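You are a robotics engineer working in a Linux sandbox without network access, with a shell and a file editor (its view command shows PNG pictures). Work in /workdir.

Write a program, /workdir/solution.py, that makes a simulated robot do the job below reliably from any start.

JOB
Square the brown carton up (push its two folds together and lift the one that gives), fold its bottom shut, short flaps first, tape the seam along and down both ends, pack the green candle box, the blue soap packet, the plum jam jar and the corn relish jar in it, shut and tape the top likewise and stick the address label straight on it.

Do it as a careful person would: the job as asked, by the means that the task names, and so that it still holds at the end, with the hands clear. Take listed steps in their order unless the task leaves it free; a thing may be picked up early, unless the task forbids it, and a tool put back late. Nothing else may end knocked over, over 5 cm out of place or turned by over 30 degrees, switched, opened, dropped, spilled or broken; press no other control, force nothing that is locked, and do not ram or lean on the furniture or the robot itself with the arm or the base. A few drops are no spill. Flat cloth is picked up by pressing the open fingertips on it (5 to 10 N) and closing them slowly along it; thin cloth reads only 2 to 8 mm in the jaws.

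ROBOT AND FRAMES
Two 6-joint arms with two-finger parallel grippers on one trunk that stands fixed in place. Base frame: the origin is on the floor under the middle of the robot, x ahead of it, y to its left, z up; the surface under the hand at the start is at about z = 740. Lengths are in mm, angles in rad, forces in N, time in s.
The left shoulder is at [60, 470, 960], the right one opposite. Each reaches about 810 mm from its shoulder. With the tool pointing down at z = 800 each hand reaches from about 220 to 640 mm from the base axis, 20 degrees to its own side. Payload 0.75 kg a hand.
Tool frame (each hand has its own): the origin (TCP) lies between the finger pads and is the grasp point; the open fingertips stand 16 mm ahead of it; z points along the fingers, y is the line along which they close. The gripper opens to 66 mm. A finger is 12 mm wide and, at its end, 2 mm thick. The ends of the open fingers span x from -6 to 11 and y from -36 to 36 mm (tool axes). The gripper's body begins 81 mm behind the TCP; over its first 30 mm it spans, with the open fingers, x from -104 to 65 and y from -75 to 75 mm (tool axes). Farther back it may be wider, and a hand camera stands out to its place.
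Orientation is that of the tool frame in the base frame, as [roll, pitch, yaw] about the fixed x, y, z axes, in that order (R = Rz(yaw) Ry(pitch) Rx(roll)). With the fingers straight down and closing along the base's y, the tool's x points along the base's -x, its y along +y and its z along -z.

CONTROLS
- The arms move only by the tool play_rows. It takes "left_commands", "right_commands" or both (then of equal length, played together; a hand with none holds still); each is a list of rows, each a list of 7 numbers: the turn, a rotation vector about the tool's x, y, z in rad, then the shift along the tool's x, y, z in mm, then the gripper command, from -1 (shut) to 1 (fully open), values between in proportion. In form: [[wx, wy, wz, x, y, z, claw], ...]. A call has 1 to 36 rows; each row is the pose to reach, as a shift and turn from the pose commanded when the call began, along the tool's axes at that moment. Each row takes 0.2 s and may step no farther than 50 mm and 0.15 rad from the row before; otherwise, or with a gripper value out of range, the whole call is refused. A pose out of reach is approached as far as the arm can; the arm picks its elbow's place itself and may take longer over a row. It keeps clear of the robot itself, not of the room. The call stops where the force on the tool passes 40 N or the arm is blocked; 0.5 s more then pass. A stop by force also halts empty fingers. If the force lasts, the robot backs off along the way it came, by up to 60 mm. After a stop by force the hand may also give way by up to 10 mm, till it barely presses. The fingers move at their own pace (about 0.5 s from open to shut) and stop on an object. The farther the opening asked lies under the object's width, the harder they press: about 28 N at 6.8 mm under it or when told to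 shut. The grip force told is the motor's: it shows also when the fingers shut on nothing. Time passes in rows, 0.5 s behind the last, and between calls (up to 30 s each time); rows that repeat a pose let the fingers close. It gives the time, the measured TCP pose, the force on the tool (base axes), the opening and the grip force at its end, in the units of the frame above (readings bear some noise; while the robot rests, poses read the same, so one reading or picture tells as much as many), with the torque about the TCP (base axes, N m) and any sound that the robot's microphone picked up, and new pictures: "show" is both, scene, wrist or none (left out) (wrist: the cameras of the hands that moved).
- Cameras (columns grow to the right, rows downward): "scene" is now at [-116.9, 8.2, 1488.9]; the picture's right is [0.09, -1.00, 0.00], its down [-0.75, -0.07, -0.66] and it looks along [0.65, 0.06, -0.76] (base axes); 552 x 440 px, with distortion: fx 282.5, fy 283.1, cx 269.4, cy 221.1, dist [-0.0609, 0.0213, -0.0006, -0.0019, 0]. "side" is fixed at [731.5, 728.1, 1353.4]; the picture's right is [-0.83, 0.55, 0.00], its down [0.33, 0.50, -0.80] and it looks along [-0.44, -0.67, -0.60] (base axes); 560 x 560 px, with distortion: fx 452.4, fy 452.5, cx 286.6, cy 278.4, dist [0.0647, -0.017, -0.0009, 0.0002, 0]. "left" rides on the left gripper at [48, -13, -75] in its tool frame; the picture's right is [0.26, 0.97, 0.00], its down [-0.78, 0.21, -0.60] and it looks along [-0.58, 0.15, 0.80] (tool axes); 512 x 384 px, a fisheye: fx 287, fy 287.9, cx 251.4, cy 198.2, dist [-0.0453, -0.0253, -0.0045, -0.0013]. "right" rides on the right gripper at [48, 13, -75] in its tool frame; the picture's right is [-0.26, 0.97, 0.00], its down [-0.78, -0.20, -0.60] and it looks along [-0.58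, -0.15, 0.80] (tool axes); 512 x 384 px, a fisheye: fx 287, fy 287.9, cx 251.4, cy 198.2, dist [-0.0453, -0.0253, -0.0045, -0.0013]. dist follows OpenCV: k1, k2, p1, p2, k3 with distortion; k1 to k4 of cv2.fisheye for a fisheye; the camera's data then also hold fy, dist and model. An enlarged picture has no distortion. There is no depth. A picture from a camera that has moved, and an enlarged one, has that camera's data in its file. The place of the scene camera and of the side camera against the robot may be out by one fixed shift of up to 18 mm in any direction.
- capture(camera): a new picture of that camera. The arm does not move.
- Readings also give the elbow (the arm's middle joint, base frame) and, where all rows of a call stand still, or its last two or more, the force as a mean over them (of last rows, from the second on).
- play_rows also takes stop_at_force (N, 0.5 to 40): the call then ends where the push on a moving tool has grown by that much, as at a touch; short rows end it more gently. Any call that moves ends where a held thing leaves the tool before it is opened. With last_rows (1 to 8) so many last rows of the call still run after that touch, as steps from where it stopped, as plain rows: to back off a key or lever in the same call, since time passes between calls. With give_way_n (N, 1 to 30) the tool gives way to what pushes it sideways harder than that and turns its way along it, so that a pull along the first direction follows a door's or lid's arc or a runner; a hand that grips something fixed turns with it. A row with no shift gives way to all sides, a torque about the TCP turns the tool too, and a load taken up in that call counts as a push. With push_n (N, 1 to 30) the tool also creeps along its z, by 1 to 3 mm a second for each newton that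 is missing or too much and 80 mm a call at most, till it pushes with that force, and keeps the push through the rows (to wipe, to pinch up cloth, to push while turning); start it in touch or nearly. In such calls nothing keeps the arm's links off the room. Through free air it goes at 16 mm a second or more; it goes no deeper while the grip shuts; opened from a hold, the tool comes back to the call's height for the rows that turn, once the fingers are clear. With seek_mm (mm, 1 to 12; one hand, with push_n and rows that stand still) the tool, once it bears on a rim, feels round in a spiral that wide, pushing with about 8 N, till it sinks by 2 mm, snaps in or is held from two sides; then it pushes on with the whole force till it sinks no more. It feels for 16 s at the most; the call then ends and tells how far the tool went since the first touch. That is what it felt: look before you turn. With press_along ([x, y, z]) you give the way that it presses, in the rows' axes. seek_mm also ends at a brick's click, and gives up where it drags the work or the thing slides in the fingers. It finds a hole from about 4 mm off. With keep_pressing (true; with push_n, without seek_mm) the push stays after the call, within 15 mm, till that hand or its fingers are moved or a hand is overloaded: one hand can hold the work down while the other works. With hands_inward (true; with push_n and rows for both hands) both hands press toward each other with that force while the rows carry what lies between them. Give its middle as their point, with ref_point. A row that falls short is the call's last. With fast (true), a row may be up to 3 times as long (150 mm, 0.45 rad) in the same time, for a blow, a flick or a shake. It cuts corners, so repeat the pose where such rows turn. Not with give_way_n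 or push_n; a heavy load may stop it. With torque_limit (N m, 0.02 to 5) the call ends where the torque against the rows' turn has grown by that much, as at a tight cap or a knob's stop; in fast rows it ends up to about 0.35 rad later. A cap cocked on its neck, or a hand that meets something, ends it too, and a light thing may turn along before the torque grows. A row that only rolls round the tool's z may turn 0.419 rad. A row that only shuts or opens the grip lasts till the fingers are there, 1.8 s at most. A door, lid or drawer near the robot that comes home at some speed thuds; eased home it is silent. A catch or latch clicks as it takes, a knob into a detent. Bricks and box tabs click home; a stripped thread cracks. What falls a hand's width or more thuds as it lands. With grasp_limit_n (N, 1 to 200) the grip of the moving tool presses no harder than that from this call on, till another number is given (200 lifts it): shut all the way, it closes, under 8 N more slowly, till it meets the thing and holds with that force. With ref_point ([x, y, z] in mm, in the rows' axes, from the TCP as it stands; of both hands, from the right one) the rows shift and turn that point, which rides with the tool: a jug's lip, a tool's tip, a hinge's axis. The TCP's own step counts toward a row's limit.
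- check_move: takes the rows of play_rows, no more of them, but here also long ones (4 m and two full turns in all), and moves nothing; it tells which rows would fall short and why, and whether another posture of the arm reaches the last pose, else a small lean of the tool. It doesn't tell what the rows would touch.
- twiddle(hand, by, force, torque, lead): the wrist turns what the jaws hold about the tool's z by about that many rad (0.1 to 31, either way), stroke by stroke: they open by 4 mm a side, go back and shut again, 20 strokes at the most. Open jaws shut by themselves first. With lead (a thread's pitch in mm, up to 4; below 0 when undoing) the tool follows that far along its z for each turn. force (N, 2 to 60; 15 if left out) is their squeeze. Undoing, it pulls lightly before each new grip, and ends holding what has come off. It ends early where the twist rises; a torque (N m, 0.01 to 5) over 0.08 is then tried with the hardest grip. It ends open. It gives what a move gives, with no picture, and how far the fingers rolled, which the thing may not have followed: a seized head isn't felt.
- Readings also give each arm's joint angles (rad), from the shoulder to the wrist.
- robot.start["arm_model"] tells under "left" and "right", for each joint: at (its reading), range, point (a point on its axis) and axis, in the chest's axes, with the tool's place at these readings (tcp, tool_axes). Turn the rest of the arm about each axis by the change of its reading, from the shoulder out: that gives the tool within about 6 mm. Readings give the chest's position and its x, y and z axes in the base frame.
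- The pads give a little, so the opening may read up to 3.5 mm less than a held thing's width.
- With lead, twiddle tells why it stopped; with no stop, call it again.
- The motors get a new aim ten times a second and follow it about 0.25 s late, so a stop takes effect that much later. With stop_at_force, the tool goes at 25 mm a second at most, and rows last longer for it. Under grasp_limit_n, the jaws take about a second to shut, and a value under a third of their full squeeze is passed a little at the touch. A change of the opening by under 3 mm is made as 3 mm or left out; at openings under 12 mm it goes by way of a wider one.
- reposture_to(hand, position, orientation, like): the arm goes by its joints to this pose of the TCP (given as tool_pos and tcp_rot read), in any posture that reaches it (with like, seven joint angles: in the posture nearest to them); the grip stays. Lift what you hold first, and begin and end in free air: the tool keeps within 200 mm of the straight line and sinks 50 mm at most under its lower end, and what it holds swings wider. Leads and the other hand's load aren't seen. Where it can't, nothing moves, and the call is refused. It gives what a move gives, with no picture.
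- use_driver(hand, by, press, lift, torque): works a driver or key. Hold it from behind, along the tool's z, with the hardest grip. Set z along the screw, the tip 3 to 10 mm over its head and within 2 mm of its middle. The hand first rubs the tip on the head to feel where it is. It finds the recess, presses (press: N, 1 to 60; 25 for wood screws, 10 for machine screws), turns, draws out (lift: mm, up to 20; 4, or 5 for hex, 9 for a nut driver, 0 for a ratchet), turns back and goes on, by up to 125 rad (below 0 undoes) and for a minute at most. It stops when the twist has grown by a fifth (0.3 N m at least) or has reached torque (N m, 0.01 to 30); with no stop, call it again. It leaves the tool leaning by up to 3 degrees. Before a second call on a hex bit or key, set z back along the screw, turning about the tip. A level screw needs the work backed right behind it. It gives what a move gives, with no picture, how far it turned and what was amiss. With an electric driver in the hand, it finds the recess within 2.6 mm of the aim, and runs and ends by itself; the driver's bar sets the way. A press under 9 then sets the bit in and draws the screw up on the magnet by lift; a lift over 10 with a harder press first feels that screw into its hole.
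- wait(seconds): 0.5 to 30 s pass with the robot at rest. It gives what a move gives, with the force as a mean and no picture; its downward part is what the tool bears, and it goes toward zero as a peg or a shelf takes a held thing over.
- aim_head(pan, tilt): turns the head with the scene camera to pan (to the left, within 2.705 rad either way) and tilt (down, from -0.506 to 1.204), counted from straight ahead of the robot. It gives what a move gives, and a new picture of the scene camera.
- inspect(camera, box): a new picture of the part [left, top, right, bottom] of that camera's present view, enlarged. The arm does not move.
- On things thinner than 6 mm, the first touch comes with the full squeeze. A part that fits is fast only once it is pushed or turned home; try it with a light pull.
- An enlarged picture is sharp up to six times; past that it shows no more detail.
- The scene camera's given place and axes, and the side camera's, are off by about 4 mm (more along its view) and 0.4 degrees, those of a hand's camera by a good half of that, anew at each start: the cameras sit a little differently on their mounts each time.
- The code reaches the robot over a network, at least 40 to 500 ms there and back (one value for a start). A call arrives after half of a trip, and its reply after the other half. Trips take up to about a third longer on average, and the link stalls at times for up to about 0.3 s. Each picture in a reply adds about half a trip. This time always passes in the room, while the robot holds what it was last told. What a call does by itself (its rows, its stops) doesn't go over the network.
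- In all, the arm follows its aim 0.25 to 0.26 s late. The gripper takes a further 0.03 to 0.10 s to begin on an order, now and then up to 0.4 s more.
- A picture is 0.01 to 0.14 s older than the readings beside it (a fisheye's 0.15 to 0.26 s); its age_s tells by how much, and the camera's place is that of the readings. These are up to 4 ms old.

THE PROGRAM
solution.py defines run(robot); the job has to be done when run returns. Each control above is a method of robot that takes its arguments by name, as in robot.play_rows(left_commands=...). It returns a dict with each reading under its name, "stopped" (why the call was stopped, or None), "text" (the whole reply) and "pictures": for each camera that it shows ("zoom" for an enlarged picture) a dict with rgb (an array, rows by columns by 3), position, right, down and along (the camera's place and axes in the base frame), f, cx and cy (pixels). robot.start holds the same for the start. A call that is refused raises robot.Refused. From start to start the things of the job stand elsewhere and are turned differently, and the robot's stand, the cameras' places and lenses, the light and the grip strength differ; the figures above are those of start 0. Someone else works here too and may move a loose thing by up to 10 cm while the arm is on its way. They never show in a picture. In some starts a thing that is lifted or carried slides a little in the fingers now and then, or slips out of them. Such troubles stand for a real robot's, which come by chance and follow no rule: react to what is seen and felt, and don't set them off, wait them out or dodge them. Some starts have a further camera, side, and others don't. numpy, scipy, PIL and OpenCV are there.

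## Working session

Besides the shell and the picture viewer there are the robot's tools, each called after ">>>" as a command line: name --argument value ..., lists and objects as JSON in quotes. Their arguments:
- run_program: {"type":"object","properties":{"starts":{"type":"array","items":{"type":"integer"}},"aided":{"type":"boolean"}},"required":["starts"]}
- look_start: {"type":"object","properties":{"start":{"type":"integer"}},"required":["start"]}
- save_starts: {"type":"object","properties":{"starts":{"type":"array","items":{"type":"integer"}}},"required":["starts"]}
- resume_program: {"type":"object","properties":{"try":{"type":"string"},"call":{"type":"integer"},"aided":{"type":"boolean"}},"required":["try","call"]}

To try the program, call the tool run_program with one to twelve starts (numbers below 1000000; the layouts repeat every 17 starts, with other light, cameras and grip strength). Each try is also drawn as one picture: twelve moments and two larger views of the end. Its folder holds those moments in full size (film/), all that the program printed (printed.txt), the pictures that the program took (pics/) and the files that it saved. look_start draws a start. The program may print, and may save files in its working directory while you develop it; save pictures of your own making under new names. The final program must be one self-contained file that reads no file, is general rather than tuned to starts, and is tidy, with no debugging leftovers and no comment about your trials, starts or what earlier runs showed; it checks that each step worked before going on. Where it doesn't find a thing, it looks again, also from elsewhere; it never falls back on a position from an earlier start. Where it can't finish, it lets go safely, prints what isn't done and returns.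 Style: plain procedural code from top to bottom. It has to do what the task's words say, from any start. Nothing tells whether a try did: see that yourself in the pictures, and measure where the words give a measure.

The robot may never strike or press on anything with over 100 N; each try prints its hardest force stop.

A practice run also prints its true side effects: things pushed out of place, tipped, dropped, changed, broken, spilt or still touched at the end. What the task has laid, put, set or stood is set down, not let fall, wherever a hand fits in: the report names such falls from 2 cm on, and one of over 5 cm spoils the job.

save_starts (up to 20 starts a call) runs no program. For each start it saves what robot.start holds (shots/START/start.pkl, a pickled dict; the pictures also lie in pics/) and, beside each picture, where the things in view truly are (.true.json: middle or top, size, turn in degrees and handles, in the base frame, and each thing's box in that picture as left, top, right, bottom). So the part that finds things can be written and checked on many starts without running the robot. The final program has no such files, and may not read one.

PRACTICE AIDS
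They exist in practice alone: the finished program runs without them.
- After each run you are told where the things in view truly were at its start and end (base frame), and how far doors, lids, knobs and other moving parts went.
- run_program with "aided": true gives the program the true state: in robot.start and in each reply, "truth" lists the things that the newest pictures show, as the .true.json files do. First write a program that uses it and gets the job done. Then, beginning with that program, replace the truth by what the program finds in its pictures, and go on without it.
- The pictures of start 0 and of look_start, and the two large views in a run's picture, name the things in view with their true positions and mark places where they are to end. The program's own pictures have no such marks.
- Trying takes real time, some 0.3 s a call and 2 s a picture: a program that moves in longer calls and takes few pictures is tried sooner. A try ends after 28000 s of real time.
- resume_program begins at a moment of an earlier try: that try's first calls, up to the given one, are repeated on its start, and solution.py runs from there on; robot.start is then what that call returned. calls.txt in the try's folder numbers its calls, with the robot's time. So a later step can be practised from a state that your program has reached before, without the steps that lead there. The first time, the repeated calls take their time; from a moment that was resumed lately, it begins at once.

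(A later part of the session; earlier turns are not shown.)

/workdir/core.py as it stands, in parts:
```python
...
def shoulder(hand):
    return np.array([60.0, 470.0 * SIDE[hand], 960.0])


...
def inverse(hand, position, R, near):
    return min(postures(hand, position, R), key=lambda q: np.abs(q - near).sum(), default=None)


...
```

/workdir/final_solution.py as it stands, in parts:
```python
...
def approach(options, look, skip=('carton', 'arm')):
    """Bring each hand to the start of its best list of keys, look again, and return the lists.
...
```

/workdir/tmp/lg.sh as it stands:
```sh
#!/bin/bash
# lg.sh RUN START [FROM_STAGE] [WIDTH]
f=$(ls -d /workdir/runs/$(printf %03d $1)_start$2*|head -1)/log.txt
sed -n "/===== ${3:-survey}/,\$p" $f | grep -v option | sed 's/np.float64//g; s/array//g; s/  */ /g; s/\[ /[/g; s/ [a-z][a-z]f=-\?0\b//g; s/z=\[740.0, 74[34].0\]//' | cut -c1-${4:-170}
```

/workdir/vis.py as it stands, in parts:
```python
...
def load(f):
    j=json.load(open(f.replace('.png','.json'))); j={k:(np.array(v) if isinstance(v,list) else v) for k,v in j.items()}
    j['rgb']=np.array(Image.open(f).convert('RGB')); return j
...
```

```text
truly, at the end (base frame, mm): brown carton middle [322.0, 83.0, 792.0], turned 33.0 degrees; green candle box middle [427.0, -16.0, 767.0], turned 36.0 degrees; brown carton inside top [369.0, 10.0, 748.0], turned 33.0 degrees; blue soap packet middle [426.0, -21.0, 802.0], turned -149.0 degrees; plum jam jar middle [415.0, 61.0, 781.0], turned -148.0 degrees; corn relish jar middle [355.0, 23.0, 777.0], turned -28.0 degrees; address label middle [391.0, -23.0, 845.0], turned -58.0 degrees; label feeder middle [497.0, -300.0, 777.0], turned -98.0 degrees; red tape gun middle [582.0, 428.0, 769.0], turned -92.0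 degrees
truly, parts that move: brown carton front bottom flap turns from 90 (shut) to 0 (open) degrees: 0 at the start, -0.9 to 90.5 on the way, 90 at the end; brown carton left bottom flap turns from 90 (shut) to 0 (open) degrees: 0 at the start, 0 to 172 on the way, 89.7 at the end; brown carton back bottom flap turns from 90 (shut) to 0 (open) degrees: 0 at the start, -17 to 90.4 on the way, 90 at the end; brown carton left wall turns from 90 (shut) to 0 (open) degrees: 2 at the start, 2 to 135 on the way, 89.5 at the end; brown carton back wall turns from 90 (shut) to 0 (open) degrees: 178 at the start, 45 to 178 on the way, 90.5 at the end; brown carton left top flap turns from 90 (shut) to 0 (open) degrees: 0 at the start, 0 to 162 on the way, 89.9 at the end; brown carton front top flap turns from 90 (shut) to 0 (open) degrees: 0 at the start, -85.5 to 90.3 on the way, 90.1 at the end; brown carton back top flap turns from 90 (shut) to 0 (open) degrees: 0 at the start, -83.8 to 90.3 on the way, 90.2 at the end
done 1043.4

start 43: the program ran to its end; ended at 1238 s after 640 calls; force stops 0; side effects: none; picture: runs/093_start43/film.png
truly, at the start (base frame, mm): green candle box middle [473.0, 333.0, 760.0], turned -102.0 degrees; brown carton inside top [424.0, -68.0, 828.0], turned -109.0 degrees; blue soap packet middle [472.0, 110.0, 755.0], turned -12.0 degrees; plum jam jar middle [369.0, 322.0, 773.0], turned -14.0 degrees; corn relish jar middle [360.0, 135.0, 773.0], turned 38.0 degrees; address label middle [574.0, -412.0, 815.0], turned -79.0 degrees; brown carton back bottom flap middle [322.0, -213.0, 752.0], turned to 0.0 degrees (shut 90.0, open 0.0); brown carton left bottom flap middle [392.0, -20.0, 749.0],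 turned to 0.0 degrees (shut 90.0, open 0.0); brown carton right bottom flap middle [315.0, -247.0, 745.0], turned to -0.0 degrees (shut 90.0, open 0.0); brown carton back wall middle [411.0, -243.0, 752.0], turned to 178.0 degrees (shut 90.0, open 0.0); brown carton front bottom flap middle [377.0, -52.0, 742.0], turned to 0.0 degrees (shut 90.0, open 0.0); brown carton right wall middle [400.0, -276.0, 745.0], turned to 2.0 degrees (shut 90.0, open 0.0); brown carton left wall middle [477.0, -49.0, 749.0], turned to 2.0 degrees (shut 90.0, open 0.0); brown carton back top flap middle [500.0, -273.0, 752.0], turned to 0.0 degrees (shut 90.0, open 0.0); brown carton right top flap middle [485.0, -305.0, 745.0], turned to -0.0 degrees (shut 90.0, open 0.0); brown carton front top flap middle [555.0, -112.0, 742.0], turned to 0.0 degrees (shut 90.0, open 0.0)
truly, at the end (base frame, mm): brown carton middle [343.0, 71.0, 792.0], turned 35.0 degrees; green candle box middle [448.0, -26.0, 766.0], turned 37.0 degrees; brown carton inside top [393.0, 0.0, 748.0], turned 35.0 degrees; blue soap packet middle [447.0, -23.0, 802.0], turned -144.0 degrees; plum jam jar middle [438.0, 56.0, 781.0], turned -10.0 degrees; corn relish jar middle [374.0, 15.0, 777.0], turned -49.0 degrees; address label middle [574.0, -412.0, 815.0], turned -79.0 degrees; label feeder middle [599.0, -407.0, 777.0], turned -79.0 degrees
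truly, parts that move: brown carton back bottom flap turns from 90 (shut) to 0 (open) degrees: 0 at the start, -12.4 to 90.3 on the way, 90 at the end; brown carton left bottom flap turns from 90 (shut) to 0 (open) degrees: 0 at the start, 0 to 166.9 on the way, 89.7 at the end; brown carton right bottom flap turns from 90 (shut) to 0 (open) degrees: -0 at the start, -0 to 172 on the way, 89.7 at the end; brown carton back wall turns from 90 (shut) to 0 (open) degrees: 178 at the start, 45 to 178 on the way, 92 at the end; brown carton front bottom flap turns from 90 (shut) to 0 (open) degrees: 0 at the start, -1.2 to 90.3 on the way, 90 at the end; brown carton right wall turns from 90 (shut) to 0 (open) degrees: 2 at the start, 2 to 135 on the way, 88 at the end; brown carton left wall turns from 90 (shut) to 0 (open) degrees: 2 at the start, 2 to 135 on the way, 88 at the end; brown carton back top flap turns from 90 (shut) to 0 (open) degrees: 0 at the start, -79.1 to 90.3 on the way, 90.2 at the end
pack: stopped in row 6 (left hand): the held thing left the tool; the commanded pose is now the measured one
seal: stopped in row 1 (left hand): the arm was blocked; the commanded pose is now the measured one
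stopped in row 4 (left hand): the arm was blocked; the commanded pose is now the measured one
stopped in row 4 (left hand): the arm was blocked; the commanded pose is now the measured one
stopped in row 3 (left hand): the arm was blocked; the commanded pose is now the measured one
stopped in row 3 (left hand): the arm was blocked (hand on something outside); the commanded pose is now the measured one
seal: the left hand cannot reach [765. 266. 832.]
seal: the left hand cannot reach [765. 267. 832.]
seal: the left hand cannot reach [764. 266. 832.]
TROUBLE in seal2 given up []

start 44: the program crashed; ended at 1187 s after 593 calls; force stops 1, the hardest at 40 N; side effects: none; picture: runs/093_start44/film.png
truly, at the start (base frame, mm): green candle box middle [422.0, 253.0, 760.0], turned -20.0 degrees; brown carton inside top [413.0, -55.0, 828.0], turned -93.0 degrees; blue soap packet middle [459.0, 398.0, 755.0], turned 127.0 degrees; plum jam jar middle [347.0, 357.0, 773.0], turned 126.0 degrees; corn relish jar middle [340.0, 148.0, 773.0], turned -83.0 degrees; address label middle [463.0, -422.0, 815.0], turned -121.0 degrees; brown carton back bottom flap middle [356.0, -222.0, 752.0], turned to 0.0 degrees (shut 90.0, open 0.0); brown carton back wall middle [450.0, -226.0, 752.0], turned to 178.0 degrees (shut 90.0, open 0.0); brown carton right bottom flap middle [359.0, -258.0, 745.0], turned to -0.0 degrees (shut 90.0, open 0.0); brown carton right wall middle [449.0, -262.0, 745.0], turned to 2.0 degrees (shut 90.0, open 0.0); brown carton front bottom flap middle [364.0, -53.0, 742.0], turned to 0.0 degrees (shut 90.0, open 0.0); brown carton left bottom flap middle [369.0, -18.0, 749.0], turned to 0.0 degrees (shut 90.0, open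 0.0); brown carton left wall middle [459.0, -22.0, 749.0], turned to 2.0 degrees (shut 90.0, open 0.0); brown carton back top flap middle [544.0, -230.0, 752.0], turned to 0.0 degrees (shut 90.0, open 0.0); brown carton right top flap middle [538.0, -265.0, 745.0], turned to -0.0 degrees (shut 90.0, open 0.0); brown carton front top flap middle [551.0, -61.0, 742.0], turned to 0.0 degrees (shut 90.0, open 0.0)
truly, at the end (base frame, mm): brown carton middle [353.0, 76.0, 792.0], turned 33.0 degrees; green candle box middle [467.0, -24.0, 767.0], turned 33.0 degrees; brown carton inside top [401.0, 4.0, 748.0], turned 33.0 degrees; blue soap packet middle [465.0, -21.0, 802.0], turned 34.0 degrees; plum jam jar middle [446.0, 52.0, 781.0], turned 129.0 degrees; corn relish jar middle [389.0, 15.0, 777.0], turned -101.0 degrees; address label middle [463.0, -422.0, 815.0], turned -121.0 degrees; label feeder middle [485.0, -435.0, 777.0], turned -121.0 degrees
truly, parts that move: brown carton back bottom flap turns from 90 (shut) to 0 (open) degrees: 0 at the start, -13 to 90.4 on the way, 90 at the end; brown carton back wall turns from 90 (shut) to 0 (open) degrees: 178 at the start, 45 to 178 on the way, 91.4 at the end; brown carton right bottom flap turns from 90 (shut) to 0 (open) degrees: -0 at the start, -0 to 172 on the way, 89.7 at the end; brown carton right wall turns from 90 (shut) to 0 (open) degrees: 2 at the start, 2 to 135 on the way, 88.6 at the end; brown carton front bottom flap turns from 90 (shut) to 0 (open) degrees: 0 at the start, -1.2 to 90.5 on the way, 90 at the end; brown carton left bottom flap turns from 90 (shut) to 0 (open) degrees: 0 at the start, 0 to 168.3 on the way, 89.7 at the end; brown carton left wall turns from 90 (shut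) to 0 (open) degrees: 2 at the start, 2 to 135 on the way, 88.6 at the end; brown carton back top flap turns from 90 (shut) to 0 (open) degrees: 0 at the start, -75.5 to 90.3 on the way, 90.1 at the end
pack: stopped in row 5 (left hand): the held thing left the tool; the commanded pose is now the measured one
seal: stopped in row 1 (left hand): the force on the tool passed its limit at 40 N (the readings are from after the stop); the commanded pose is now the measured one
Traceback (most recent call last):
  File "solution.py", line 2315, in run
    try: eval(stage) if '(' in stage else attempt(*eval(stage.rstrip('2') + ','))
                                          ~~~~~~~^^^^^^^^^^^^^^^^^^^^^^^^^^^^^^^^
  File "solution.py", line 2181, in attempt
    look_again()
    ~~~~~~~~~~^^
  File "solution.py", line 2172, in look_again
    look_at_goods()
    ~~~~~~~~~~~~~^^
  File "solution.py", line 1063, in look_at_goods
    look_for(names, (places.min(0) + places.max(0)) / 2, 300)
                     ~~~~~~~~~~^^^
ValueError: zero-size array to reduction operation minimum which has no identity

start 45: the program ran to its end; ended at 1016 s after 531 calls; force stops 0; side effects: none; picture: runs/093_start45/film.png
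truly, at the start (base frame, mm): brown carton middle [322.0, 52.0, 742.0], turned -80.0 degrees; green candle box middle [359.0, 437.0, 760.0], turned -92.0 degrees; brown carton inside top [278.0, 45.0, 828.0], turned -80.0 degrees; blue soap packet middle [363.0, 340.0, 755.0], turned -1.0 degrees; plum jam jar middle [282.0, 440.0, 773.0], turned -179.0 degrees; corn relish jar middle [273.0, 312.0, 773.0], turned -25.0 degrees; address label middle [407.0, -308.0, 815.0], turned -123.0 degrees; brown carton back wall middle [351.0, -115.0, 752.0], turned to 178.0 degrees (shut 90.0, open 0.0); brown carton left wall middle [316.0, 87.0, 749.0], turned to 2.0 degrees (shut 90.0, open 0.0); brown carton front top flap middle [414.0, 68.0, 742.0], turned to 0.0 degrees (shut 90.0, open 0.0); brown carton left top flap middle [405.0, 102.0, 749.0], turned to 0.0 degrees (shut 90.0, open 0.0); brown carton back top flap middle [443.0, -99.0, 752.0], turned to 0.0 degrees (shut 90.0, open 0.0); brown carton front bottom flap middle [229.0, 37.0, 742.0], turned to 0.0 degrees (shut 90.0, open 0.0); brown carton left bottom flap middle [227.0, 72.0, 749.0], turned to 0.0 degrees (shut 90.0, open 0.0); brown carton back bottom flap middle [258.0, -131.0, 752.0], turned to 0.0 degrees (shut 90.0, open 0.0); leaflet middle [661.0, 16.0, 873.0], turned -100.0 degrees
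truly, at the end (base frame, mm): brown carton middle [319.0, 103.0, 876.0], turned -137.0 degrees; green candle box middle [359.0, 437.0, 760.0], turned -92.0 degrees; brown carton inside top [378.0, 40.0, 921.0], turned -137.0 degrees; blue soap packet middle [363.0, 340.0, 755.0], turned -1.0 degrees; plum jam jar middle [282.0, 440.0, 773.0], turned -179.0 degrees; corn relish jar middle [273.0, 312.0, 773.0], turned -25.0 degrees; address label middle [407.0, -308.0, 815.0], turned -123.0 degrees; label feeder middle [429.0, -322.0, 777.0], turned -123.0 degrees; red tape gun middle [510.0, 444.0, 769.0], turned -101.0 degrees
truly, parts that move: brown carton back wall turns from 90 (shut) to 0 (open) degrees: 178 at the start, 45 to 178 on the way, 89.8 at the end; brown carton left wall turns from 90 (shut) to 0 (open) degrees: 2 at the start, 2 to 135 on the way, 90.2 at the end; brown carton front top flap turns from 90 (shut) to 0 (open) degrees: 0 at the start, -0.6 to 1.8 on the way, -0.5 at the end; brown carton left top flap turns from 90 (shut) to 0 (open) degrees: 0 at the start, 0 to 1.8 on the way, 0.9 at the end; brown carton back top flap turns from 90 (shut) to 0 (open) degrees: 0 at the start, -0.3 to 3.7 on the way, 1.7 at the end; brown carton front bottom flap turns from 90 (shut) to 0 (open) degrees: 0 at the start, -1.6 to 90.8 on the way, 90.3 at the end; brown carton left bottom flap turns from 90 (shut) to 0 (open) degrees: 0 at the start, 0 to 171.1 on the way, 90.1 at the end; brown carton back bottom flap turns from 90 (shut) to 0 (open) degrees: 0 at the start, -12.1 to 90.9 on the way, 90.2 at the end
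seal: the tape does not cover the seam and both ends
turn_top_up: the right hand cannot reach [465. -58. 855.]
turn_top_up: the right hand cannot reach [465. -58. 855.]
turn_top_up: the right hand cannot reach [466. -59. 855.]
turn_top_up: the right hand cannot reach [466. -60. 855.]
TROUBLE in turn_top_up given up []

start 46: the program ran to its end; ended at 1314 s after 698 calls; force stops 0; side effects: none; picture: runs/093_start46/film.png
truly, at the start (base frame, mm): brown carton middle [393.0, 115.0, 742.0], turned -89.0 degrees; green candle box middle [403.0, 466.0, 760.0], turned 85.0 degrees; brown carton inside top [349.0, 114.0, 828.0], turned -89.0 degrees; blue soap packet middle [370.0, 341.0, 755.0], turned 16.0 degrees; plum jam jar middle [307.0, 489.0, 773.0], turned -89.0 degrees; corn relish jar middle [279.0, 276.0, 773.0], turned -155.0 degrees; address label middle [428.0, -322.0, 815.0], turned -59.0 degrees; brown carton back bottom flap middle [303.0, -57.0, 752.0], turned to 0.0 degrees (shut 90.0, open 0.0); brown carton front bottom flap middle [299.0, 113.0, 742.0], turned to 0.0 degrees (shut 90.0, open 0.0); brown carton back wall middle [397.0, -55.0, 752.0], turned to 178.0 degrees (shut 90.0, open 0.0); brown carton left bottom flap middle [303.0, 148.0, 749.0], turned to 0.0 degrees (shut 90.0, open 0.0); brown carton left wall middle [393.0, 150.0, 749.0], turned to 2.0 degrees (shut 90.0, open 0.0); brown carton back top flap middle [490.0, -53.0, 752.0], turned to 0.0 degrees (shut 90.0, open 0.0); brown carton front top flap middle [487.0, 117.0, 742.0], turned to 0.0 degrees (shut 90.0, open 0.0); brown carton left top flap middle [483.0, 152.0, 749.0], turned to 0.0 degrees (shut 90.0, open 0.0); red tape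 gun middle [551.0, 402.0, 769.0], turned -88.0 degrees
truly, at the end (base frame, mm): brown carton middle [315.0, 68.0, 792.0], turned 43.0 degrees; green candle box middle [442.0, -9.0, 767.0], turned -137.0 degrees; brown carton inside top [374.0, 5.0, 748.0], turned 43.0 degrees; blue soap packet middle [438.0, -11.0, 802.0], turned 45.0 degrees; plum jam jar middle [407.0, 63.0, 781.0], turned -136.0 degrees; corn relish jar middle [357.0, 16.0, 777.0], turned -111.0 degrees; address label middle [403.0, -26.0, 845.0], turned -48.0 degrees; label feeder middle [450.0, -308.0, 777.0], turned -59.0 degrees; red tape gun middle [552.0, 409.0, 769.0], turned -87.0 degrees
truly, parts that move: brown carton back bottom flap turns from 90 (shut) to 0 (open) degrees: 0 at the start, -12.3 to 90.4 on the way, 90 at the end; brown carton front bottom flap turns from 90 (shut) to 0 (open) degrees: 0 at the start, -1.1 to 90.5 on the way, 90 at the end; brown carton back wall turns from 90 (shut) to 0 (open) degrees: 178 at the start, 45 to 178 on the way, 90.2 at the end; brown carton left bottom flap turns from 90 (shut) to 0 (open) degrees: 0 at the start, 0 to 172 on the way, 89.7 at the end; brown carton left wall turns from 90 (shut) to 0 (open) degrees: 2 at the start, 2 to 135 on the way, 89.8 at the end; brown carton back top flap turns from 90 (shut) to 0 (open) degrees: 0 at the start, -78 to 90.3 on the way, 90.1 at the end; brown carton front top flap turns from 90 (shut) to 0 (open) degrees: 0 at the start, -86.7 to 90.3 on the way, 90.1 at the end; brown carton left top flap turns from 90 (shut) to 0 (open) degrees: 0 at the start, 0 to 161.3 on the way, 89.8 at the end
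seal: the tape does not cover the seam and both ends
done 1312.2

start 47: the program ran to its end; ended at 1188 s after 604 calls; force stops 0; side effects: none; picture: runs/093_start47/film.png
truly, at the start (base frame, mm): brown carton middle [468.0, 83.0, 742.0], turned -109.0 degrees; green candle box middle [461.0, 463.0, 760.0], turned -77.0 degrees; brown carton inside top [425.0, 98.0, 828.0], turned -109.0 degrees; blue soap packet middle [373.0, 302.0, 755.0], turned 78.0 degrees; plum jam jar middle [478.0, 327.0, 773.0], turned 92.0 degrees; corn relish jar middle [337.0, 486.0, 773.0], turned 129.0 degrees; address label middle [430.0, -314.0, 815.0], turned -68.0 degrees; label feeder middle [454.0, -304.0, 777.0], turned -68.0 degrees; red tape gun middle [603.0, 406.0, 769.0], turned -88.0 degrees; brown carton left bottom flap middle [394.0, 146.0, 749.0], turned to 0.0 degrees (shut 90.0, open 0.0); brown carton front bottom flap middle [379.0, 114.0, 742.0], turned to 0.0 degrees (shut 90.0, open 0.0); brown carton left wall middle [479.0, 117.0, 749.0], turned to 2.0 degrees (shut 90.0, open 0.0)
truly, at the end (base frame, mm): brown carton middle [333.0, 91.0, 792.0], turned 30.0 degrees; green candle box middle [432.0, -9.0, 767.0], turned 33.0 degrees; brown carton inside top [376.0, 16.0, 748.0], turned 30.0 degrees; blue soap packet middle [438.0, -12.0, 802.0], turned -150.0 degrees; plum jam jar middle [431.0, 72.0, 781.0], turned 64.0 degrees; corn relish jar middle [371.0, 39.0, 777.0], turned 102.0 degrees; address label middle [430.0, -314.0, 815.0], turned -68.0 degrees; label feeder middle [454.0, -304.0, 777.0], turned -68.0 degrees; red tape gun middle [560.0, 317.0, 767.0], turned 114.0 degrees
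truly, parts that move: brown carton left bottom flap turns from 90 (shut) to 0 (open) degrees: 0 at the start, 0 to 172 on the way, 89.7 at the end; brown carton front bottom flap turns from 90 (shut) to 0 (open) degrees: 0 at the start, -1.2 to 90.4 on the way, 90 at the end; brown carton left wall turns from 90 (shut) to 0 (open) degrees: 2 at the start, 2 to 135 on the way, 87.8 at the end; brown carton left top flap turns from 90 (shut) to 0 (open) degrees: 0 at the start, 0 to 161.3 on the way, 90 at the end; brown carton front top flap turns from 90 (shut) to 0 (open) degrees: 0 at the start, -87.5 to 90.3 on the way, 90.2 at the end; brown carton back bottom flap turns from 90 (shut) to 0 (open) degrees: 0 at the start, -12.9 to 90.4 on the way, 90 at the end; brown carton back wall turns from 90 (shut) to 0 (open) degrees: 178 at the start, 45 to 178 on the way, 92.2 at the end; brown carton right bottom flap turns from 90 (shut) to 0 (open) degrees: -0 at the start, -0 to 172 on the way, 89.7 at the end
seal: stopped in row 7 (left hand): the arm was blocked; the commanded pose is now the measured one
stopped in row 3 (left hand): the arm was blocked; the commanded pose is now the measured one
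stopped in row 3 (left hand): the arm was blocked; the commanded pose is now the measured one
stopped in row 3 (left hand): the arm was blocked; the commanded pose is now the measured one
seal: the red tape gun is not to be seen
seal: the red tape gun is not to be seen
seal: the red tape gun is not to be seen
TROUBLE in seal2 given up []

start 48: the program ran to its end; ended at 1265 s after 624 calls; force stops 0; side effects: none; picture: runs/093_start48/film.png
truly, at the start (base frame, mm): brown carton middle [348.0, -29.0, 742.0], turned -78.0 degrees; green candle box middle [390.0, 375.0, 760.0], turned 84.0 degrees; brown carton inside top [305.0, -39.0, 828.0], turned -78.0 degrees; blue soap packet middle [288.0, 239.0, 755.0], turned 179.0 degrees; plum jam jar middle [315.0, 392.0, 773.0], turned -75.0 degrees; corn relish jar middle [335.0, 171.0, 773.0], turned -80.0 degrees; address label middle [536.0, -420.0, 815.0], turned -112.0 degrees; brown carton left bottom flap middle [253.0, -15.0, 749.0], turned to 0.0 degrees (shut 90.0, open 0.0); brown carton front bottom flap middle [257.0, -50.0, 742.0], turned to 0.0 degrees (shut 90.0, open 0.0); brown carton left wall middle [341.0, 5.0, 749.0], turned to 2.0 degrees (shut 90.0, open 0.0); brown carton left top flap middle [428.0, 24.0, 749.0], turned to 0.0 degrees (shut 90.0, open 0.0); brown carton back bottom flap middle [293.0, -216.0, 752.0], turned to 0.0 degrees (shut 90.0, open 0.0); brown carton front top flap middle [440.0, -9.0, 742.0], turned to 0.0 degrees (shut 90.0, open 0.0); brown carton back wall middle [385.0, -195.0, 752.0], turned to 178.0 degrees (shut 90.0, open 0.0); brown carton back top flap middle [476.0, -175.0, 752.0], turned to 0.0 degrees (shut 90.0,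 open 0.0); red tape gun middle [574.0, 343.0, 769.0], turned -61.0 degrees
truly, at the end (base frame, mm): brown carton middle [323.0, 69.0, 792.0], turned 34.0 degrees; green candle box middle [437.0, -30.0, 767.0], turned 31.0 degrees; brown carton inside top [371.0, -3.0, 748.0], turned 34.0 degrees; blue soap packet middle [435.0, -25.0, 802.0], turned 33.0 degrees; plum jam jar middle [416.0, 48.0, 781.0], turned -103.0 degrees; corn relish jar middle [358.0, 10.0, 777.0], turned -47.0 degrees; address label middle [536.0, -420.0, 815.0], turned -112.0 degrees; label feeder middle [561.0, -430.0, 777.0], turned -112.0 degrees
truly, parts that move: brown carton left bottom flap turns from 90 (shut) to 0 (open) degrees: 0 at the start, 0 to 172 on the way, 89.7 at the end; brown carton front bottom flap turns from 90 (shut) to 0 (open) degrees: 0 at the start, -1.4 to 90.5 on the way, 90 at the end; brown carton left wall turns from 90 (shut) to 0 (open) degrees: 2 at the start, 2 to 135 on the way, 89.9 at the end; brown carton left top flap turns from 90 (shut) to 0 (open) degrees: 0 at the start, 0 to 162.1 on the way, 90 at the end; brown carton back bottom flap turns from 90 (shut) to 0 (open) degrees: 0 at the start, -12.6 to 90.5 on the way, 90 at the end; brown carton front top flap turns from 90 (shut) to 0 (open) degrees: 0 at the start, -84.9 to 90.3 on the way, 90.2 at the end; brown carton back wall turns from 90 (shut) to 0 (open) degrees: 178 at the start, 45 to 178 on the way, 90.1 at the end; brown carton back top flap turns from 90 (shut) to 0 (open) degrees: 0 at the start, -86.3 to 90.3 on the way, 90.2 at the end
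seal: the left hand cannot reach [552. 369. 900.]
seal: stopped in row 3 (left hand): the arm was blocked; the commanded pose is now the measured one
stopped in row 4 (left hand): the arm was blocked; the commanded pose is now the measured one
stopped in row 3 (left hand): the arm was blocked; the commanded pose is now the measured one
stopped in row 3 (left hand): the arm was blocked; the commanded pose is now the measured one
seal: the left hand cannot reach [691. 205. 832.]
seal: the left hand cannot reach [691. 205. 832.]
TROUBLE in seal2 given up []

start 49: the program ran to its end; ended at 1250 s after 634 calls; force stops 0; side effects: none; picture: runs/093_start49/film.png
truly, at the start (base frame, mm): brown carton middle [345.0, 48.0, 742.0], turned -75.0 degrees; green candle box middle [300.0, 455.0, 760.0], turned -8.0 degrees; brown carton inside top [302.0, 36.0, 828.0], turned -75.0 degrees; blue soap packet middle [450.0, 298.0, 755.0], turned -113.0 degrees; plum jam jar middle [313.0, 335.0, 773.0], turned -75.0 degrees; corn relish jar middle [274.0, 252.0, 773.0], turned -113.0 degrees; address label middle [401.0, -343.0, 815.0], turned -126.0 degrees; brown carton back wall middle [389.0, -116.0, 752.0], turned to 178.0 degrees (shut 90.0, open 0.0); brown carton left wall middle [336.0, 81.0, 749.0], turned to 2.0 degrees (shut 90.0, open 0.0); brown carton front bottom flap middle [254.0, 23.0, 742.0], turned to 0.0 degrees (shut 90.0, open 0.0); brown carton back bottom flap middle [299.0, -141.0, 752.0], turned to 0.0 degrees (shut 90.0, open 0.0); brown carton left bottom flap middle [249.0, 58.0, 749.0], turned to 0.0 degrees (shut 90.0, open 0.0); brown carton front top flap middle [435.0, 72.0, 742.0], turned to 0.0 degrees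 (shut 90.0, open 0.0); brown carton back top flap middle [480.0, -92.0, 752.0], turned to 0.0 degrees (shut 90.0, open 0.0); brown carton right wall middle [398.0, -151.0, 745.0], turned to 2.0 degrees (shut 90.0, open 0.0); brown carton left top flap middle [422.0, 105.0, 749.0], turned to 0.0 degrees (shut 90.0, open 0.0)
truly, at the end (base frame, mm): brown carton middle [323.0, 74.0, 792.0], turned 31.0 degrees; green candle box middle [433.0, -30.0, 767.0], turned -149.0 degrees; brown carton inside top [367.0, 0.0, 748.0], turned 31.0 degrees; blue soap packet middle [434.0, -24.0, 802.0], turned 34.0 degrees; plum jam jar middle [420.0, 48.0, 781.0], turned -104.0 degrees; address label middle [401.0, -343.0, 815.0], turned -126.0 degrees; label feeder middle [421.0, -358.0, 777.0], turned -126.0 degrees
truly, parts that move: brown carton back wall turns from 90 (shut) to 0 (open) degrees: 178 at the start, 45 to 178 on the way, 90.6 at the end; brown carton left wall turns from 90 (shut) to 0 (open) degrees: 2 at the start, 2 to 135 on the way, 89.4 at the end; brown carton front bottom flap turns from 90 (shut) to 0 (open) degrees: 0 at the start, -0.7 to 90.5 on the way, 90 at the end; brown carton back bottom flap turns from 90 (shut) to 0 (open) degrees: 0 at the start, -12.3 to 90.5 on the way, 90 at the end; brown carton left bottom flap turns from 90 (shut) to 0 (open) degrees: 0 at the start, 0 to 172 on the way, 89.7 at the end; brown carton front top flap turns from 90 (shut) to 0 (open) degrees: 0 at the start, -86.3 to 90.3 on the way, 90.1 at the end; brown carton back top flap turns from 90 (shut) to 0 (open) degrees: 0 at the start, -82.5 to 90.3 on the way, 90.2 at the end; brown carton right wall turns from 90 (shut) to 0 (open) degrees: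 2 at the start, 2 to 135 on the way, 89.4 at the end
stick_label: the work does not stay put
the right hand fell short
stick_label: the work does not stay put
the right hand fell short
stick_label: the work does not stay put
the right hand fell short
stick_label: the work does not stay put
the right hand fell short
TROUBLE in stick_label given up []

start 50: the program ran to its end; ended at 975 s after 571 calls; force stops 0; side effects: none; picture: runs/093_start50/film.png
truly, at the start (base frame, mm): brown carton middle [359.0, 124.0, 742.0], turned -88.0 degrees; green candle box middle [450.0, 439.0, 760.0], turned -88.0 degrees; brown carton inside top [315.0, 122.0, 828.0], turned -88.0 degrees; blue soap packet middle [396.0, 326.0, 755.0], turned 16.0 degrees; plum jam jar middle [299.0, 486.0, 773.0], turned -104.0 degrees; corn relish jar middle [288.0, 373.0, 773.0], turned 111.0 degrees; address label middle [448.0, -246.0, 815.0], turned -77.0 degrees; brown carton back bottom flap middle [272.0, -49.0, 752.0], turned to 0.0 degrees (shut 90.0, open 0.0); brown carton back wall middle [365.0, -46.0, 752.0], turned to 178.0 degrees (shut 90.0, open 0.0); brown carton front bottom flap middle [266.0, 121.0, 742.0], turned to 0.0 degrees (shut 90.0, open 0.0); brown carton left bottom flap middle [268.0, 156.0, 749.0], turned to 0.0 degrees (shut 90.0, open 0.0); brown carton right bottom flap middle [277.0, -84.0, 745.0], turned to -0.0 degrees (shut 90.0, open 0.0); brown carton left wall middle [358.0, 159.0, 749.0], turned to 2.0 degrees (shut 90.0, open 0.0); brown carton right wall middle [367.0, -81.0, 745.0], turned to 2.0 degrees (shut 90.0, open 0.0); brown carton back top flap middle [459.0, -42.0, 752.0], turned to 0.0 degrees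 (shut 90.0, open 0.0); brown carton front top flap middle [453.0, 127.0, 742.0], turned to 0.0 degrees (shut 90.0, open 0.0)
truly, at the end (base frame, mm): brown carton middle [305.0, 77.0, 792.0], turned 37.0 degrees; green candle box middle [425.0, -11.0, 767.0], turned 36.0 degrees; brown carton inside top [356.0, 7.0, 748.0], turned 37.0 degrees; blue soap packet middle [428.0, -8.0, 802.0], turned 35.0 degrees; plum jam jar middle [403.0, 62.0, 781.0], turned -128.0 degrees; corn relish jar middle [352.0, 23.0, 777.0], turned 118.0 degrees; address label middle [384.0, -28.0, 845.0], turned -52.0 degrees; label feeder middle [485.0, -285.0, 777.0], turned -76.0 degrees; red tape gun middle [587.0, 496.0, 769.0], turned -93.0 degrees
truly, parts that move: brown carton back bottom flap turns from 90 (shut) to 0 (open) degrees: 0 at the start, -13.6 to 90.6 on the way, 90 at the end; brown carton back wall turns from 90 (shut) to 0 (open) degrees: 178 at the start, 45 to 178 on the way, 91.5 at the end; brown carton front bottom flap turns from 90 (shut) to 0 (open) degrees: 0 at the start, -0.7 to 90.4 on the way, 90 at the end; brown carton left bottom flap turns from 90 (shut) to 0 (open) degrees: 0 at the start, 0 to 172 on the way, 89.7 at the end; brown carton right bottom flap turns from 90 (shut) to 0 (open) degrees: -0 at the start, -0 to 172 on the way, 89.7 at the end; brown carton left wall turns from 90 (shut) to 0 (open) degrees: 2 at the start, 2 to 135 on the way, 88.5 at the end; brown carton right wall turns from 90 (shut) to 0 (open) degrees: 2 at the start, 2 to 135 on the way, 88.5 at the end; brown carton back top flap turns from 90 (shut) to 0 (open) degrees: 0 at the start, -82.1 to 90.3 on the way, 90.2 at the end
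done 975.0
```

```bash
cd /workdir
for s in 36 43 44 47 48; do echo "######## $s"; tmp/lg.sh 93 $s seal2 150 | grep -v "heard: rip'\]\|heard: rip, rip'\]" | grep -B9 -m1 "stopped in row" ; done
```

```text
######## 36
[496 852.4] roller [-10. -1. 9.] lag [3, -3, -20] F [0, 3, 0] 21.7 heard: rip
[497 854.2] roller [31. -5. 9.] lag [4, 0, -19] F [1, -5, -6] 21.7 heard: rip
[498 856.0] roller [73. -4. 9.] lag [4, 0, -19] F [2, -5, -3] 21.7 heard: rip
[499 857.7] roller [120. -2. 3.] lag [1, -1, -14] F [0, -5, 0] 21.7 heard: rip
[499 857.7] ===== tape_far_end() #
[500 857.7] look [393. 0.] yaw 34 wall 91 m 0.90 err [-0. 5. 0. 1.] btf=90 ftf=90 ltf=90 rtf=90
[502 864.2] look [394. 0.] yaw 34 wall 91 m 0.88 err [1. 5. 0. 1.] btf=90 ftf=90 ltf=90 rtf=90
[507 873.1] roller [155. 1. 26.] lag [2, -1, -4] F [5, -6, 3] 21.7 
[510 876.5] held [4. -1. 1. 1. -7. 1.] m 0.63 roller [157. -10. -6.] err c [0. 5. -2.] h [1. 6. -2.]
[512 877.4] !! ['stopped in row 1 (left hand): the arm was blocked; the commanded pose is now the measured one']
######## 43
[536 1025.5] roller [-10. -5. 7.] lag [1, -1, -22] F [2, -3, -6] 21.6 heard: rip
[537 1027.5] roller [33. -5. 7.] lag [0, -1, -22] F [2, -4, -8] 21.6 heard: rip, rip
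[538 1029.4] roller [77. -5. 7.] lag [-1, 0, -22] F [4, -5, -7] 21.6 heard: rip
[539 1031.3] roller [126. 0. 2.] lag [-4, -2, -17] F [2, -4, -3] 21.6 heard: rip
[539 1031.3] ===== tape_far_end() #
[540 1031.3] look [384. 4.] yaw 31 wall 93 m 0.90 err [-3. -2. -0. 1.] btf=90 ftf=90 ltf=90 rtf=90
[542 1036.7] look [382. 2.] yaw 31 wall 92 m 0.84 err [-4. -4. -0. 0.] btf=90 ftf=90 ltf=90 rtf=90
[546 1045.6] roller [161. 2. 28.] lag [-4, -1, -5] F [5, -5, 2] 21.6 
[549 1049.2] held [6. -0. -2. 1. -10. 0.] m 0.66 roller [156. -8. -4.] err c [-5. -4. -1.] h [-5. -3. 0.]
[551 1050.4] !! ['stopped in row 1 (left hand): the arm was blocked; the commanded pose is now the measured one']
######## 44
[569 1124.3] roller [135. 6. -38.] lag [-18, -14, 34] F [-14, 6, 10] 21.6 heard: rip
[570 1125.4] roller [135. 6. -38.] lag [-18, -14, 34] F [-13, 6, 10] 21.6 
[571 1125.4] !! ['heard: rip, snap, rip']
[571 1127.8] roller [135. 6. -60.] lag [-18, -15, 27] F [0, -10, -10] 21.6 heard: rip, snap, rip
[573 1133.1] !! ['heard: rip, snap']
[573 1138.1] roller [125. 2. -48.] lag [-21, -3, 26] F [-9, 4, 6] 23.1 heard: ripheard: rip, snap
[574 1141.2] roller [159. 29. 20.] lag [-4, 8, 33] F [-4, 6, 6] 23.1 
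[575 1142.6] ===== put_gun_back() #
[580 1147.8] held [2. -0. 2. 1. -8. 1.] m 0.68 roller [279. 88. 76.] err c [-6. -2. -2.] h [0. -2. -4.]
[584 1160.3] !! ['stopped in row 1 (left hand): the force on the tool passed its limit at 40 N (the readings are from after the stop); the commanded p
######## 47
[532 1074.4] roller [30. -6. 12.] lag [2, 2, -18] F [2, -5, -6] 21.6 heard: rip
[533 1076.5] roller [75. -6. 11.] lag [1, 1, -18] F [2, -5, -8] 21.6 heard: rip, rip
[534 1078.6] roller [115. -4. 12.] lag [3, 0, -18] F [3, -4, -6] 21.6 heard: rip
[534 1078.6] ===== tape_far_end() #
[535 1078.6] look [370. 10.] yaw 32 wall 93 m 0.88 err [-8. -2. 0. 1.] btf=90 ftf=90 ltf=90 rtf=90
[537 1084.4] look [372. 10.] yaw 32 wall 94 m 0.82 err [-6. -2. 0. 2.] btf=90 ftf=90 ltf=90
[542 1095.4] roller [157. -2. 27.] lag [-1, 2, -3] F [4, -5, 3] 21.6 
[545 1099.5] held [6. 2. -8. 1. -3. 0.] m 0.61 roller [153. -5. -9.] err c [-10. 1. -1.] h [-10. 4. 1.]
[550 1104.6] held [5. 4. -7. 1. -3. -0.] m 0.65 roller [152. 1. -5.] err c [-9. 1. -3.] h [-9. 2. -2.]
[551 1104.6] !! ['stopped in row 7 (left hand): the arm was blocked; the commanded pose is now the measured one']
######## 48
[545 1097.1] roller [160. 1. 26.] lag [-3, 0, -4] F [4, -5, 3] 21.8 
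[550 1103.1] held [4. 0. 2. 2. -5. 0.] m 0.65 roller [153. -7. -5.] err c [2. 4. -2.] h [1. 5. -1.]
[553 1105.6] held [4. 2. 2. 1. -5. 0.] m 0.62 roller [152. 1. 4.] err c [2. 3. -3.] h [2. 5. -2.]
[554 1108.6] roller [123. -3. 11.] lag [-6, -1, -7] F [-4, 4, 6] 21.8 
[555 1110.2] roller [106. -3. 11.] lag [-3, 1, -7] F [-4, 5, 6] 21.8 
[556 1114.5] roller [130. -3. 8.] lag [-13, -3, -10] F [-7, 5, 5] 21.8 heard: rip
[557 1115.9] roller [113. -3. 10.] lag [-5, 1, -10] F [-5, 6, 4] 21.8 
[558 1118.3] roller [112. -6. -11.] lag [-5, 3, -14] F [2, -5, -5] 22.7 
[559 1120.4] roller [149. -1. -35.] lag [1, 2, -4] F [5, -6, 1] 21.9 
[560 1120.4] !! ['stopped in row 3 (left hand): the arm was blocked; the commanded pose is now the measured one']
```

```bash
cd /workdir && export OMP_NUM_THREADS=1 && cat > tmp/jq.py <<'E'
"""jq.py RUN START first last [hand]: commanded vs read joints"""
import sys,pickle,glob,numpy as np; sys.path.insert(0,'/workdir')
import core as K
np.set_printoptions(precision=2,suppress=True,linewidth=200)
d=glob.glob(f'/workdir/runs/{int(sys.argv[1]):03d}_start{sys.argv[2]}')[0]; f=open(d+'/forces.pkl','rb'); h='right' if sys.argv[5:]==['r'] else 'left'
while True:
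    try: c,r=pickle.load(f)
    except EOFError: break
    if int(sys.argv[3])<=c<=int(sys.argv[4]):
        v=r[h]; q=np.delete(v[1],2); qc=K.inverse(h,*v[0],q)
        print(c,'p',np.array(v[2]).round().astype(int),'q',q,'dq',None if qc is None else (1000*(qc-q)).round().astype(int),'F',np.round(v[4]).astype(int),'r',round(np.linalg.norm((v[2]-K.HAND*v[0][1][:,2]-K.shoulder(h))[:2])))
E
for a in "36 507 522" "43 546 556" "47 542 556" "48 553 563" "44 560 586"; do echo "## $a"; python3 tmp/jq.py 93 $a | sed 's/  */ /g'; done
```

```text
## 36 507 522
507 p [ 668 192 1026] q [ 0.29 0.67 1.46 -0.68 -0.83 1.56] dq [ -5 -1 -18 -5 -3 29] F [-7 2 -3] r 487
508 p [710 224 896] q [ 0.22 0.98 1.28 -0.67 -0.88 2.09] dq [ -6 -1 -10 -5 -10 28] F [-7 2 -2] r 514
509 p [711 226 889] q [ 0.22 1. 1.27 -0.68 -0.88 2.11] dq [ -5 -5 -5 4 -10 19] F [-7 2 -2] r 514
511 p [702 227 867] q [ 0.21 0.99 1.31 -0.75 -0.85 2.19] dq [ -7 -96 11 -8 1 28] F [ 11 -3 -13] r 507
512 p [701 227 862] q [ 0.21 0.99 1.31 -0.77 -0.84 2.19] dq [ -5 -129 11 11 -7 28] F [ 0 1 -3] r 507
513 p [701 227 862] q [ 0.21 0.99 1.31 -0.77 -0.84 2.19] dq [ 1 1 -1 1 1 0] F [ 0 0 -4] r 507
514 p [701 227 862] q [ 0.21 0.99 1.31 -0.77 -0.84 2.19] dq [ 1 1 -1 1 1 0] F [ 0 -1 -3] r 507
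515 p [719 244 882] q [ 0.17 0.99 1.23 -0.88 -0.81 2.32] dq [ 1 -29 -20 -6 6 18] F [-3 2 -6] r 522
516 p [712 245 860] q [ 0.17 0.99 1.25 -0.94 -0.78 2.37] dq [ 2 -241 3 -51 31 115] F [-2 0 -4] r 516
517 p [732 263 884] q [ 0.13 0.99 1.15 -1.09 -0.75 2.57] dq [ 1 -23 -7 22 -10 -37] F [-5 0 -5] r 535
518 p [728 264 872] q [ 0.12 0.99 1.15 -1.17 -0.73 2.65] dq [ 6 -216 30 -12 8 42] F [ 0 0 -2] r 531
519 p [748 281 906] q [ 0.09 0.99 1.04 -1.29 -0.74 2.81] dq [ 0 -8 -22 -20 -5 24] F [-6 0 -4] r 553
520 p [743 282 893] q [ 0.08 0.99 1.04 -1.37 -0.73 2.89] dq [ 2 -148 -1 -23 3 56] F [-1 0 -3] r 547
521 p [744 282 895] q [ 0.08 0.99 1.04 -1.36 -0.73 2.89] dq [ -2 -22 -10 2 -2 7] F [-2 0 -4] r 550
522 p [744 285 895] q [ 0.08 0.99 1.04 -1.36 -0.73 2.9 ] dq [ -1 -62 1 -5 -3 14] F [ 8 -1 -9] r 550
## 43 546 556
546 p [ 661 157 1012] q [ 0.3 0.71 1.34 -1.02 -0.79 1.8 ] dq [ -5 -3 -7 13 -13 19] F [-7 2 -2] r 507
547 p [704 188 878] q [ 0.23 1.06 1.12 -1.01 -0.85 2.33] dq [ -2 -6 -4 13 -14 18] F [-8 2 -2] r 538
548 p [700 183 874] q [ 0.24 1.06 1.12 -0.99 -0.87 2.32] dq [ 4 -6 17 21 -13 9] F [ 1 -1 -2] r 536
550 p [690 184 852] q [ 0.24 1.06 1.16 -1.05 -0.85 2.38] dq [ -5 -101 13 13 -3 14] F [ 13 -3 -14] r 528
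551 p [690 185 849] q [ 0.24 1.06 1.16 -1.05 -0.85 2.36] dq [ -5 -129 9 26 -7 23] F [ 1 0 -3] r 526
552 p [690 185 849] q [ 0.24 1.06 1.16 -1.05 -0.85 2.36] dq [-1 0 0 0 -1 0] F [ 2 -1 -4] r 529
553 p [690 185 849] q [ 0.24 1.06 1.16 -1.05 -0.85 2.36] dq [-1 0 0 0 -1 0] F [ 2 0 -4] r 529
554 p [713 199 877] q [ 0.2 1.06 1.06 -1.14 -0.83 2.5 ] dq [ -2 -18 -9 1 -3 6] F [-5 1 -4] r 546
555 p [708 203 860] q [ 0.2 1.06 1.08 -1.19 -0.81 2.54] dq [ 1 -229 20 -46 16 111] F [ 0 1 -3] r 541
556 p [732 217 902] q [ 0.17 1.07 0.94 -1.29 -0.81 2.7 ] dq [ 0 -7 -1 -3 7 0] F [-7 2 -2] r 562
## 47 542 556
542 p [ 612 121 1004] q [ 0.39 0.65 1.52 -0.82 -0.85 1.48] dq [ -4 0 -5 3 -12 21] F [-6 2 -3] r 478
543 p [655 150 872] q [ 0.32 0.96 1.34 -0.87 -0.87 2.05] dq [-2 -4 -1 13 -7 16] F [-7 2 -2] r 503
544 p [652 150 869] q [ 0.32 0.96 1.35 -0.87 -0.89 2.05] dq [ -2 -4 12 19 -15 8] F [ 3 -2 -4] r 500
546 p [647 152 859] q [ 0.32 0.95 1.37 -0.9 -0.86 2.12] dq [ -7 -80 6 9 -13 15] F [ 10 -4 -11] r 496
547 p [648 153 862] q [ 0.32 0.95 1.37 -0.89 -0.87 2.1 ] dq [ -9 -99 -6 2 -14 16] F [ 7 -3 -14] r 497
548 p [648 155 860] q [ 0.31 0.95 1.37 -0.91 -0.87 2.12] dq [ -7 -107 -10 8 -6 12] F [ 6 -2 -15] r 496
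549 p [650 154 862] q [ 0.31 0.95 1.36 -0.91 -0.86 2.12] dq [ -1 -108 -5 15 -11 7] F [ 5 -1 -14] r 498
551 p [633 152 848] q [ 0.33 0.94 1.44 -0.84 -0.88 2.02] dq [ 37 -147 65 79 -41 -35] F [-3 3 -3] r 483
552 p [633 152 849] q [ 0.33 0.94 1.44 -0.85 -0.89 2.02] dq [0 0 2 5 1 0] F [-5 2 -2] r 484
553 p [633 152 849] q [ 0.33 0.94 1.44 -0.85 -0.89 2.02] dq [0 0 2 5 1 0] F [-5 2 -2] r 484
554 p [663 164 902] q [ 0.29 0.9 1.34 -0.95 -0.86 2.15] dq [ 1 -53 14 13 10 -7] F [-1 1 -7] r 506
555 p [656 170 879] q [ 0.28 0.89 1.38 -1.01 -0.8 2.21] dq [ 4 -199 13 -27 37 72] F [-1 1 -3] r 496
556 p [680 183 909] q [ 0.25 0.89 1.28 -1.12 -0.79 2.35] dq [ -3 -19 -6 -8 13 9] F [-4 1 -5] r 518
## 48 553 563
554 p [638 168 889] q [ 0.33 0.86 1.53 -0.69 -0.92 2. ] dq [ 8 -46 8 0 -7 -12] F [ 6 -1 -6] r 473
555 p [624 158 889] q [ 0.35 0.84 1.57 -0.65 -0.93 1.97] dq [ 2 -45 7 2 -8 -16] F [ 6 -2 -6] r 464
556 p [643 174 885] q [ 0.31 0.88 1.51 -0.69 -0.93 2.01] dq [ 19 -45 18 5 -9 -24] F [ 9 0 -5] r 476
557 p [631 162 884] q [ 0.34 0.86 1.54 -0.67 -0.94 2. ] dq [ 7 -45 14 10 -8 -39] F [ 7 -2 -4] r 468
558 p [632 160 857] q [ 0.34 0.94 1.51 -0.64 -0.98 2. ] dq [ 3 9 -5 3 -7 -72] F [-4 3 5] r 470
559 p [661 179 848] q [ 0.28 1. 1.38 -0.77 -0.93 2.02] dq [ -4 1 -13 3 -4 14] F [-8 2 -1] r 492
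560 p [655 184 836] q [ 0.28 0.98 1.41 -0.83 -0.89 2.08] dq [ 0 -134 13 24 -8 20] F [-1 0 -4] r 485
561 p [655 184 836] q [ 0.28 0.98 1.41 -0.83 -0.89 2.08] dq [-1 1 0 2 -1 0] F [-1 0 -3] r 488
562 p [655 184 836] q [ 0.28 0.98 1.41 -0.83 -0.89 2.08] dq [-1 1 0 2 -1 0] F [-2 0 -4] r 488
563 p [677 198 869] q [ 0.24 0.96 1.33 -0.92 -0.85 2.2 ] dq [ -1 -33 -24 -8 1 18] F [-2 1 -7] r 505
## 44 560 586
560 p [677 205 810] q [ 0.25 1.09 1.32 -0.75 -0.9 2.09] dq [ 34 -71 -24 8 -11 34] F [-6 9 13] r 498
561 p [689 196 810] q [ 0.24 1.14 1.19 -0.87 -0.88 2.23] dq [ -7 -71 -27 22 5 8] F [-16 4 16] r 512
562 p [687 203 806] q [ 0.23 1.11 1.23 -0.91 -0.84 2.25] dq [ -3 -203 -16 18 -5 47] F [ 16 -4 -14] r 509
563 p [687 204 806] q [ 0.23 1.11 1.23 -0.91 -0.84 2.27] dq [ -4 -203 -31 18 -5 48] F [ 9 -2 -12] r 509
564 p [687 204 806] q [ 0.23 1.11 1.23 -0.92 -0.83 2.29] dq [ -2 -203 -36 25 -8 34] F [ 5 -1 -14] r 509
565 p [690 204 811] q [ 0.23 1.11 1.22 -0.9 -0.84 2.27] dq [ -2 -203 -34 24 -14 32] F [ 5 -2 -12] r 512
567 p [675 210 807] q [ 0.24 1.06 1.35 -0.76 -0.85 2.15] dq [ 39 -208 -6 7 -18 43] F [ 24 2 -16] r 494
568 p [675 210 807] q [ 0.24 1.06 1.35 -0.76 -0.85 2.15] dq [ 39 -208 -6 7 -18 43] F [ 24 2 -16] r 494
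569 p [679 203 836] q [ 0.25 1.02 1.35 -0.76 -0.86 2.13] dq [ 32 -152 -7 14 -18 45] F [ 15 2 -10] r 500
570 p [679 203 836] q [ 0.25 1.02 1.35 -0.76 -0.86 2.13] dq [ 32 -152 -9 13 -16 45] F [ 14 2 -10] r 500
571 p [679 204 811] q [ 0.25 1.09 1.31 -0.73 -0.9 2.11] dq [ 32 -77 -24 10 -9 26] F [-5 8 10] r 499
572 p [652 169 903] q [ 0.33 0.84 1.48 -0.7 -0.85 1.58] dq [ 8 -153 -12 13 -8 46] F [ 9 0 -8] r 484
573 p [594 126 972] q [ 0.46 0.62 1.69 -0.52 -0.83 1.07] dq [ 27 -142 -3 6 0 47] F [10 2 -6] r 450
574 p [ 572 135 1058] q [ 0.43 0.41 1.73 -0.72 -0.74 1.04] dq [ -1 -147 -12 9 -1 14] F [ 7 -2 -6] r 430
575 p [ 572 135 1058] q [ 0.43 0.41 1.73 -0.72 -0.73 1.04] dq [ -1 -147 -14 10 -3 14] F [ 7 -3 -6] r 430
576 p [ 577 245 1126] q [ 0.23 0.25 1.86 -0.69 -0.92 0.8 ] dq [ -14 -136 -14 20 -17 21] F [ 8 -1 -5] r 396
577 p [ 578 249 1122] q [ 0.22 0.25 1.87 -0.71 -0.92 0.8 ] dq [ -14 -136 -11 19 -9 18] F [ 6 -1 -5] r 394
578 p [ 578 250 1122] q [ 0.22 0.24 1.87 -0.7 -0.92 0.79] dq [ -14 -133 -14 22 -20 25] F [ 6 -2 -5] r 394
579 p [ 577 250 1123] q [ 0.22 0.24 1.87 -0.7 -0.92 0.8 ] dq [ -14 -131 -33 18 -22 27] F [ 0 -1 -7] r 396
581 p [ 583 258 1035] q [ 0.28 0.38 2. -0.34 -1.03 0.47] dq [ -4 -99 -5 19 -20 19] F [ 1 0 -3] r 379
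582 p [601 291 909] q [ 0.65 0.73 1.51 1.57 -1.19 -0.53] dq [ -4 -70 -27 -1 -12 -17] F [-5 3 10] r 479
583 p [583 339 762] q [ 0.34 0.92 1.14 2.86 -1.11 -1.1 ] dq [-10 -47 -7 35 15 1] F [-2 0 27] r 527
584 p [585 339 759] q [ 0.33 0.92 1.14 2.87 -1.1 -1.1 ] dq [ -4 -53 -7 27 1 -3] F [-1 0 0] r 529
585 p [585 338 759] q [ 0.34 0.92 1.14 2.87 -1.1 -1.1 ] dq [-1 -1 -1 0 0 2] F [1 0 1] r 540
586 p [585 338 759] q [ 0.34 0.92 1.14 2.87 -1.1 -1.1 ] dq [-1 -1 -1 0 0 2] F [0 0 0] r 540
```

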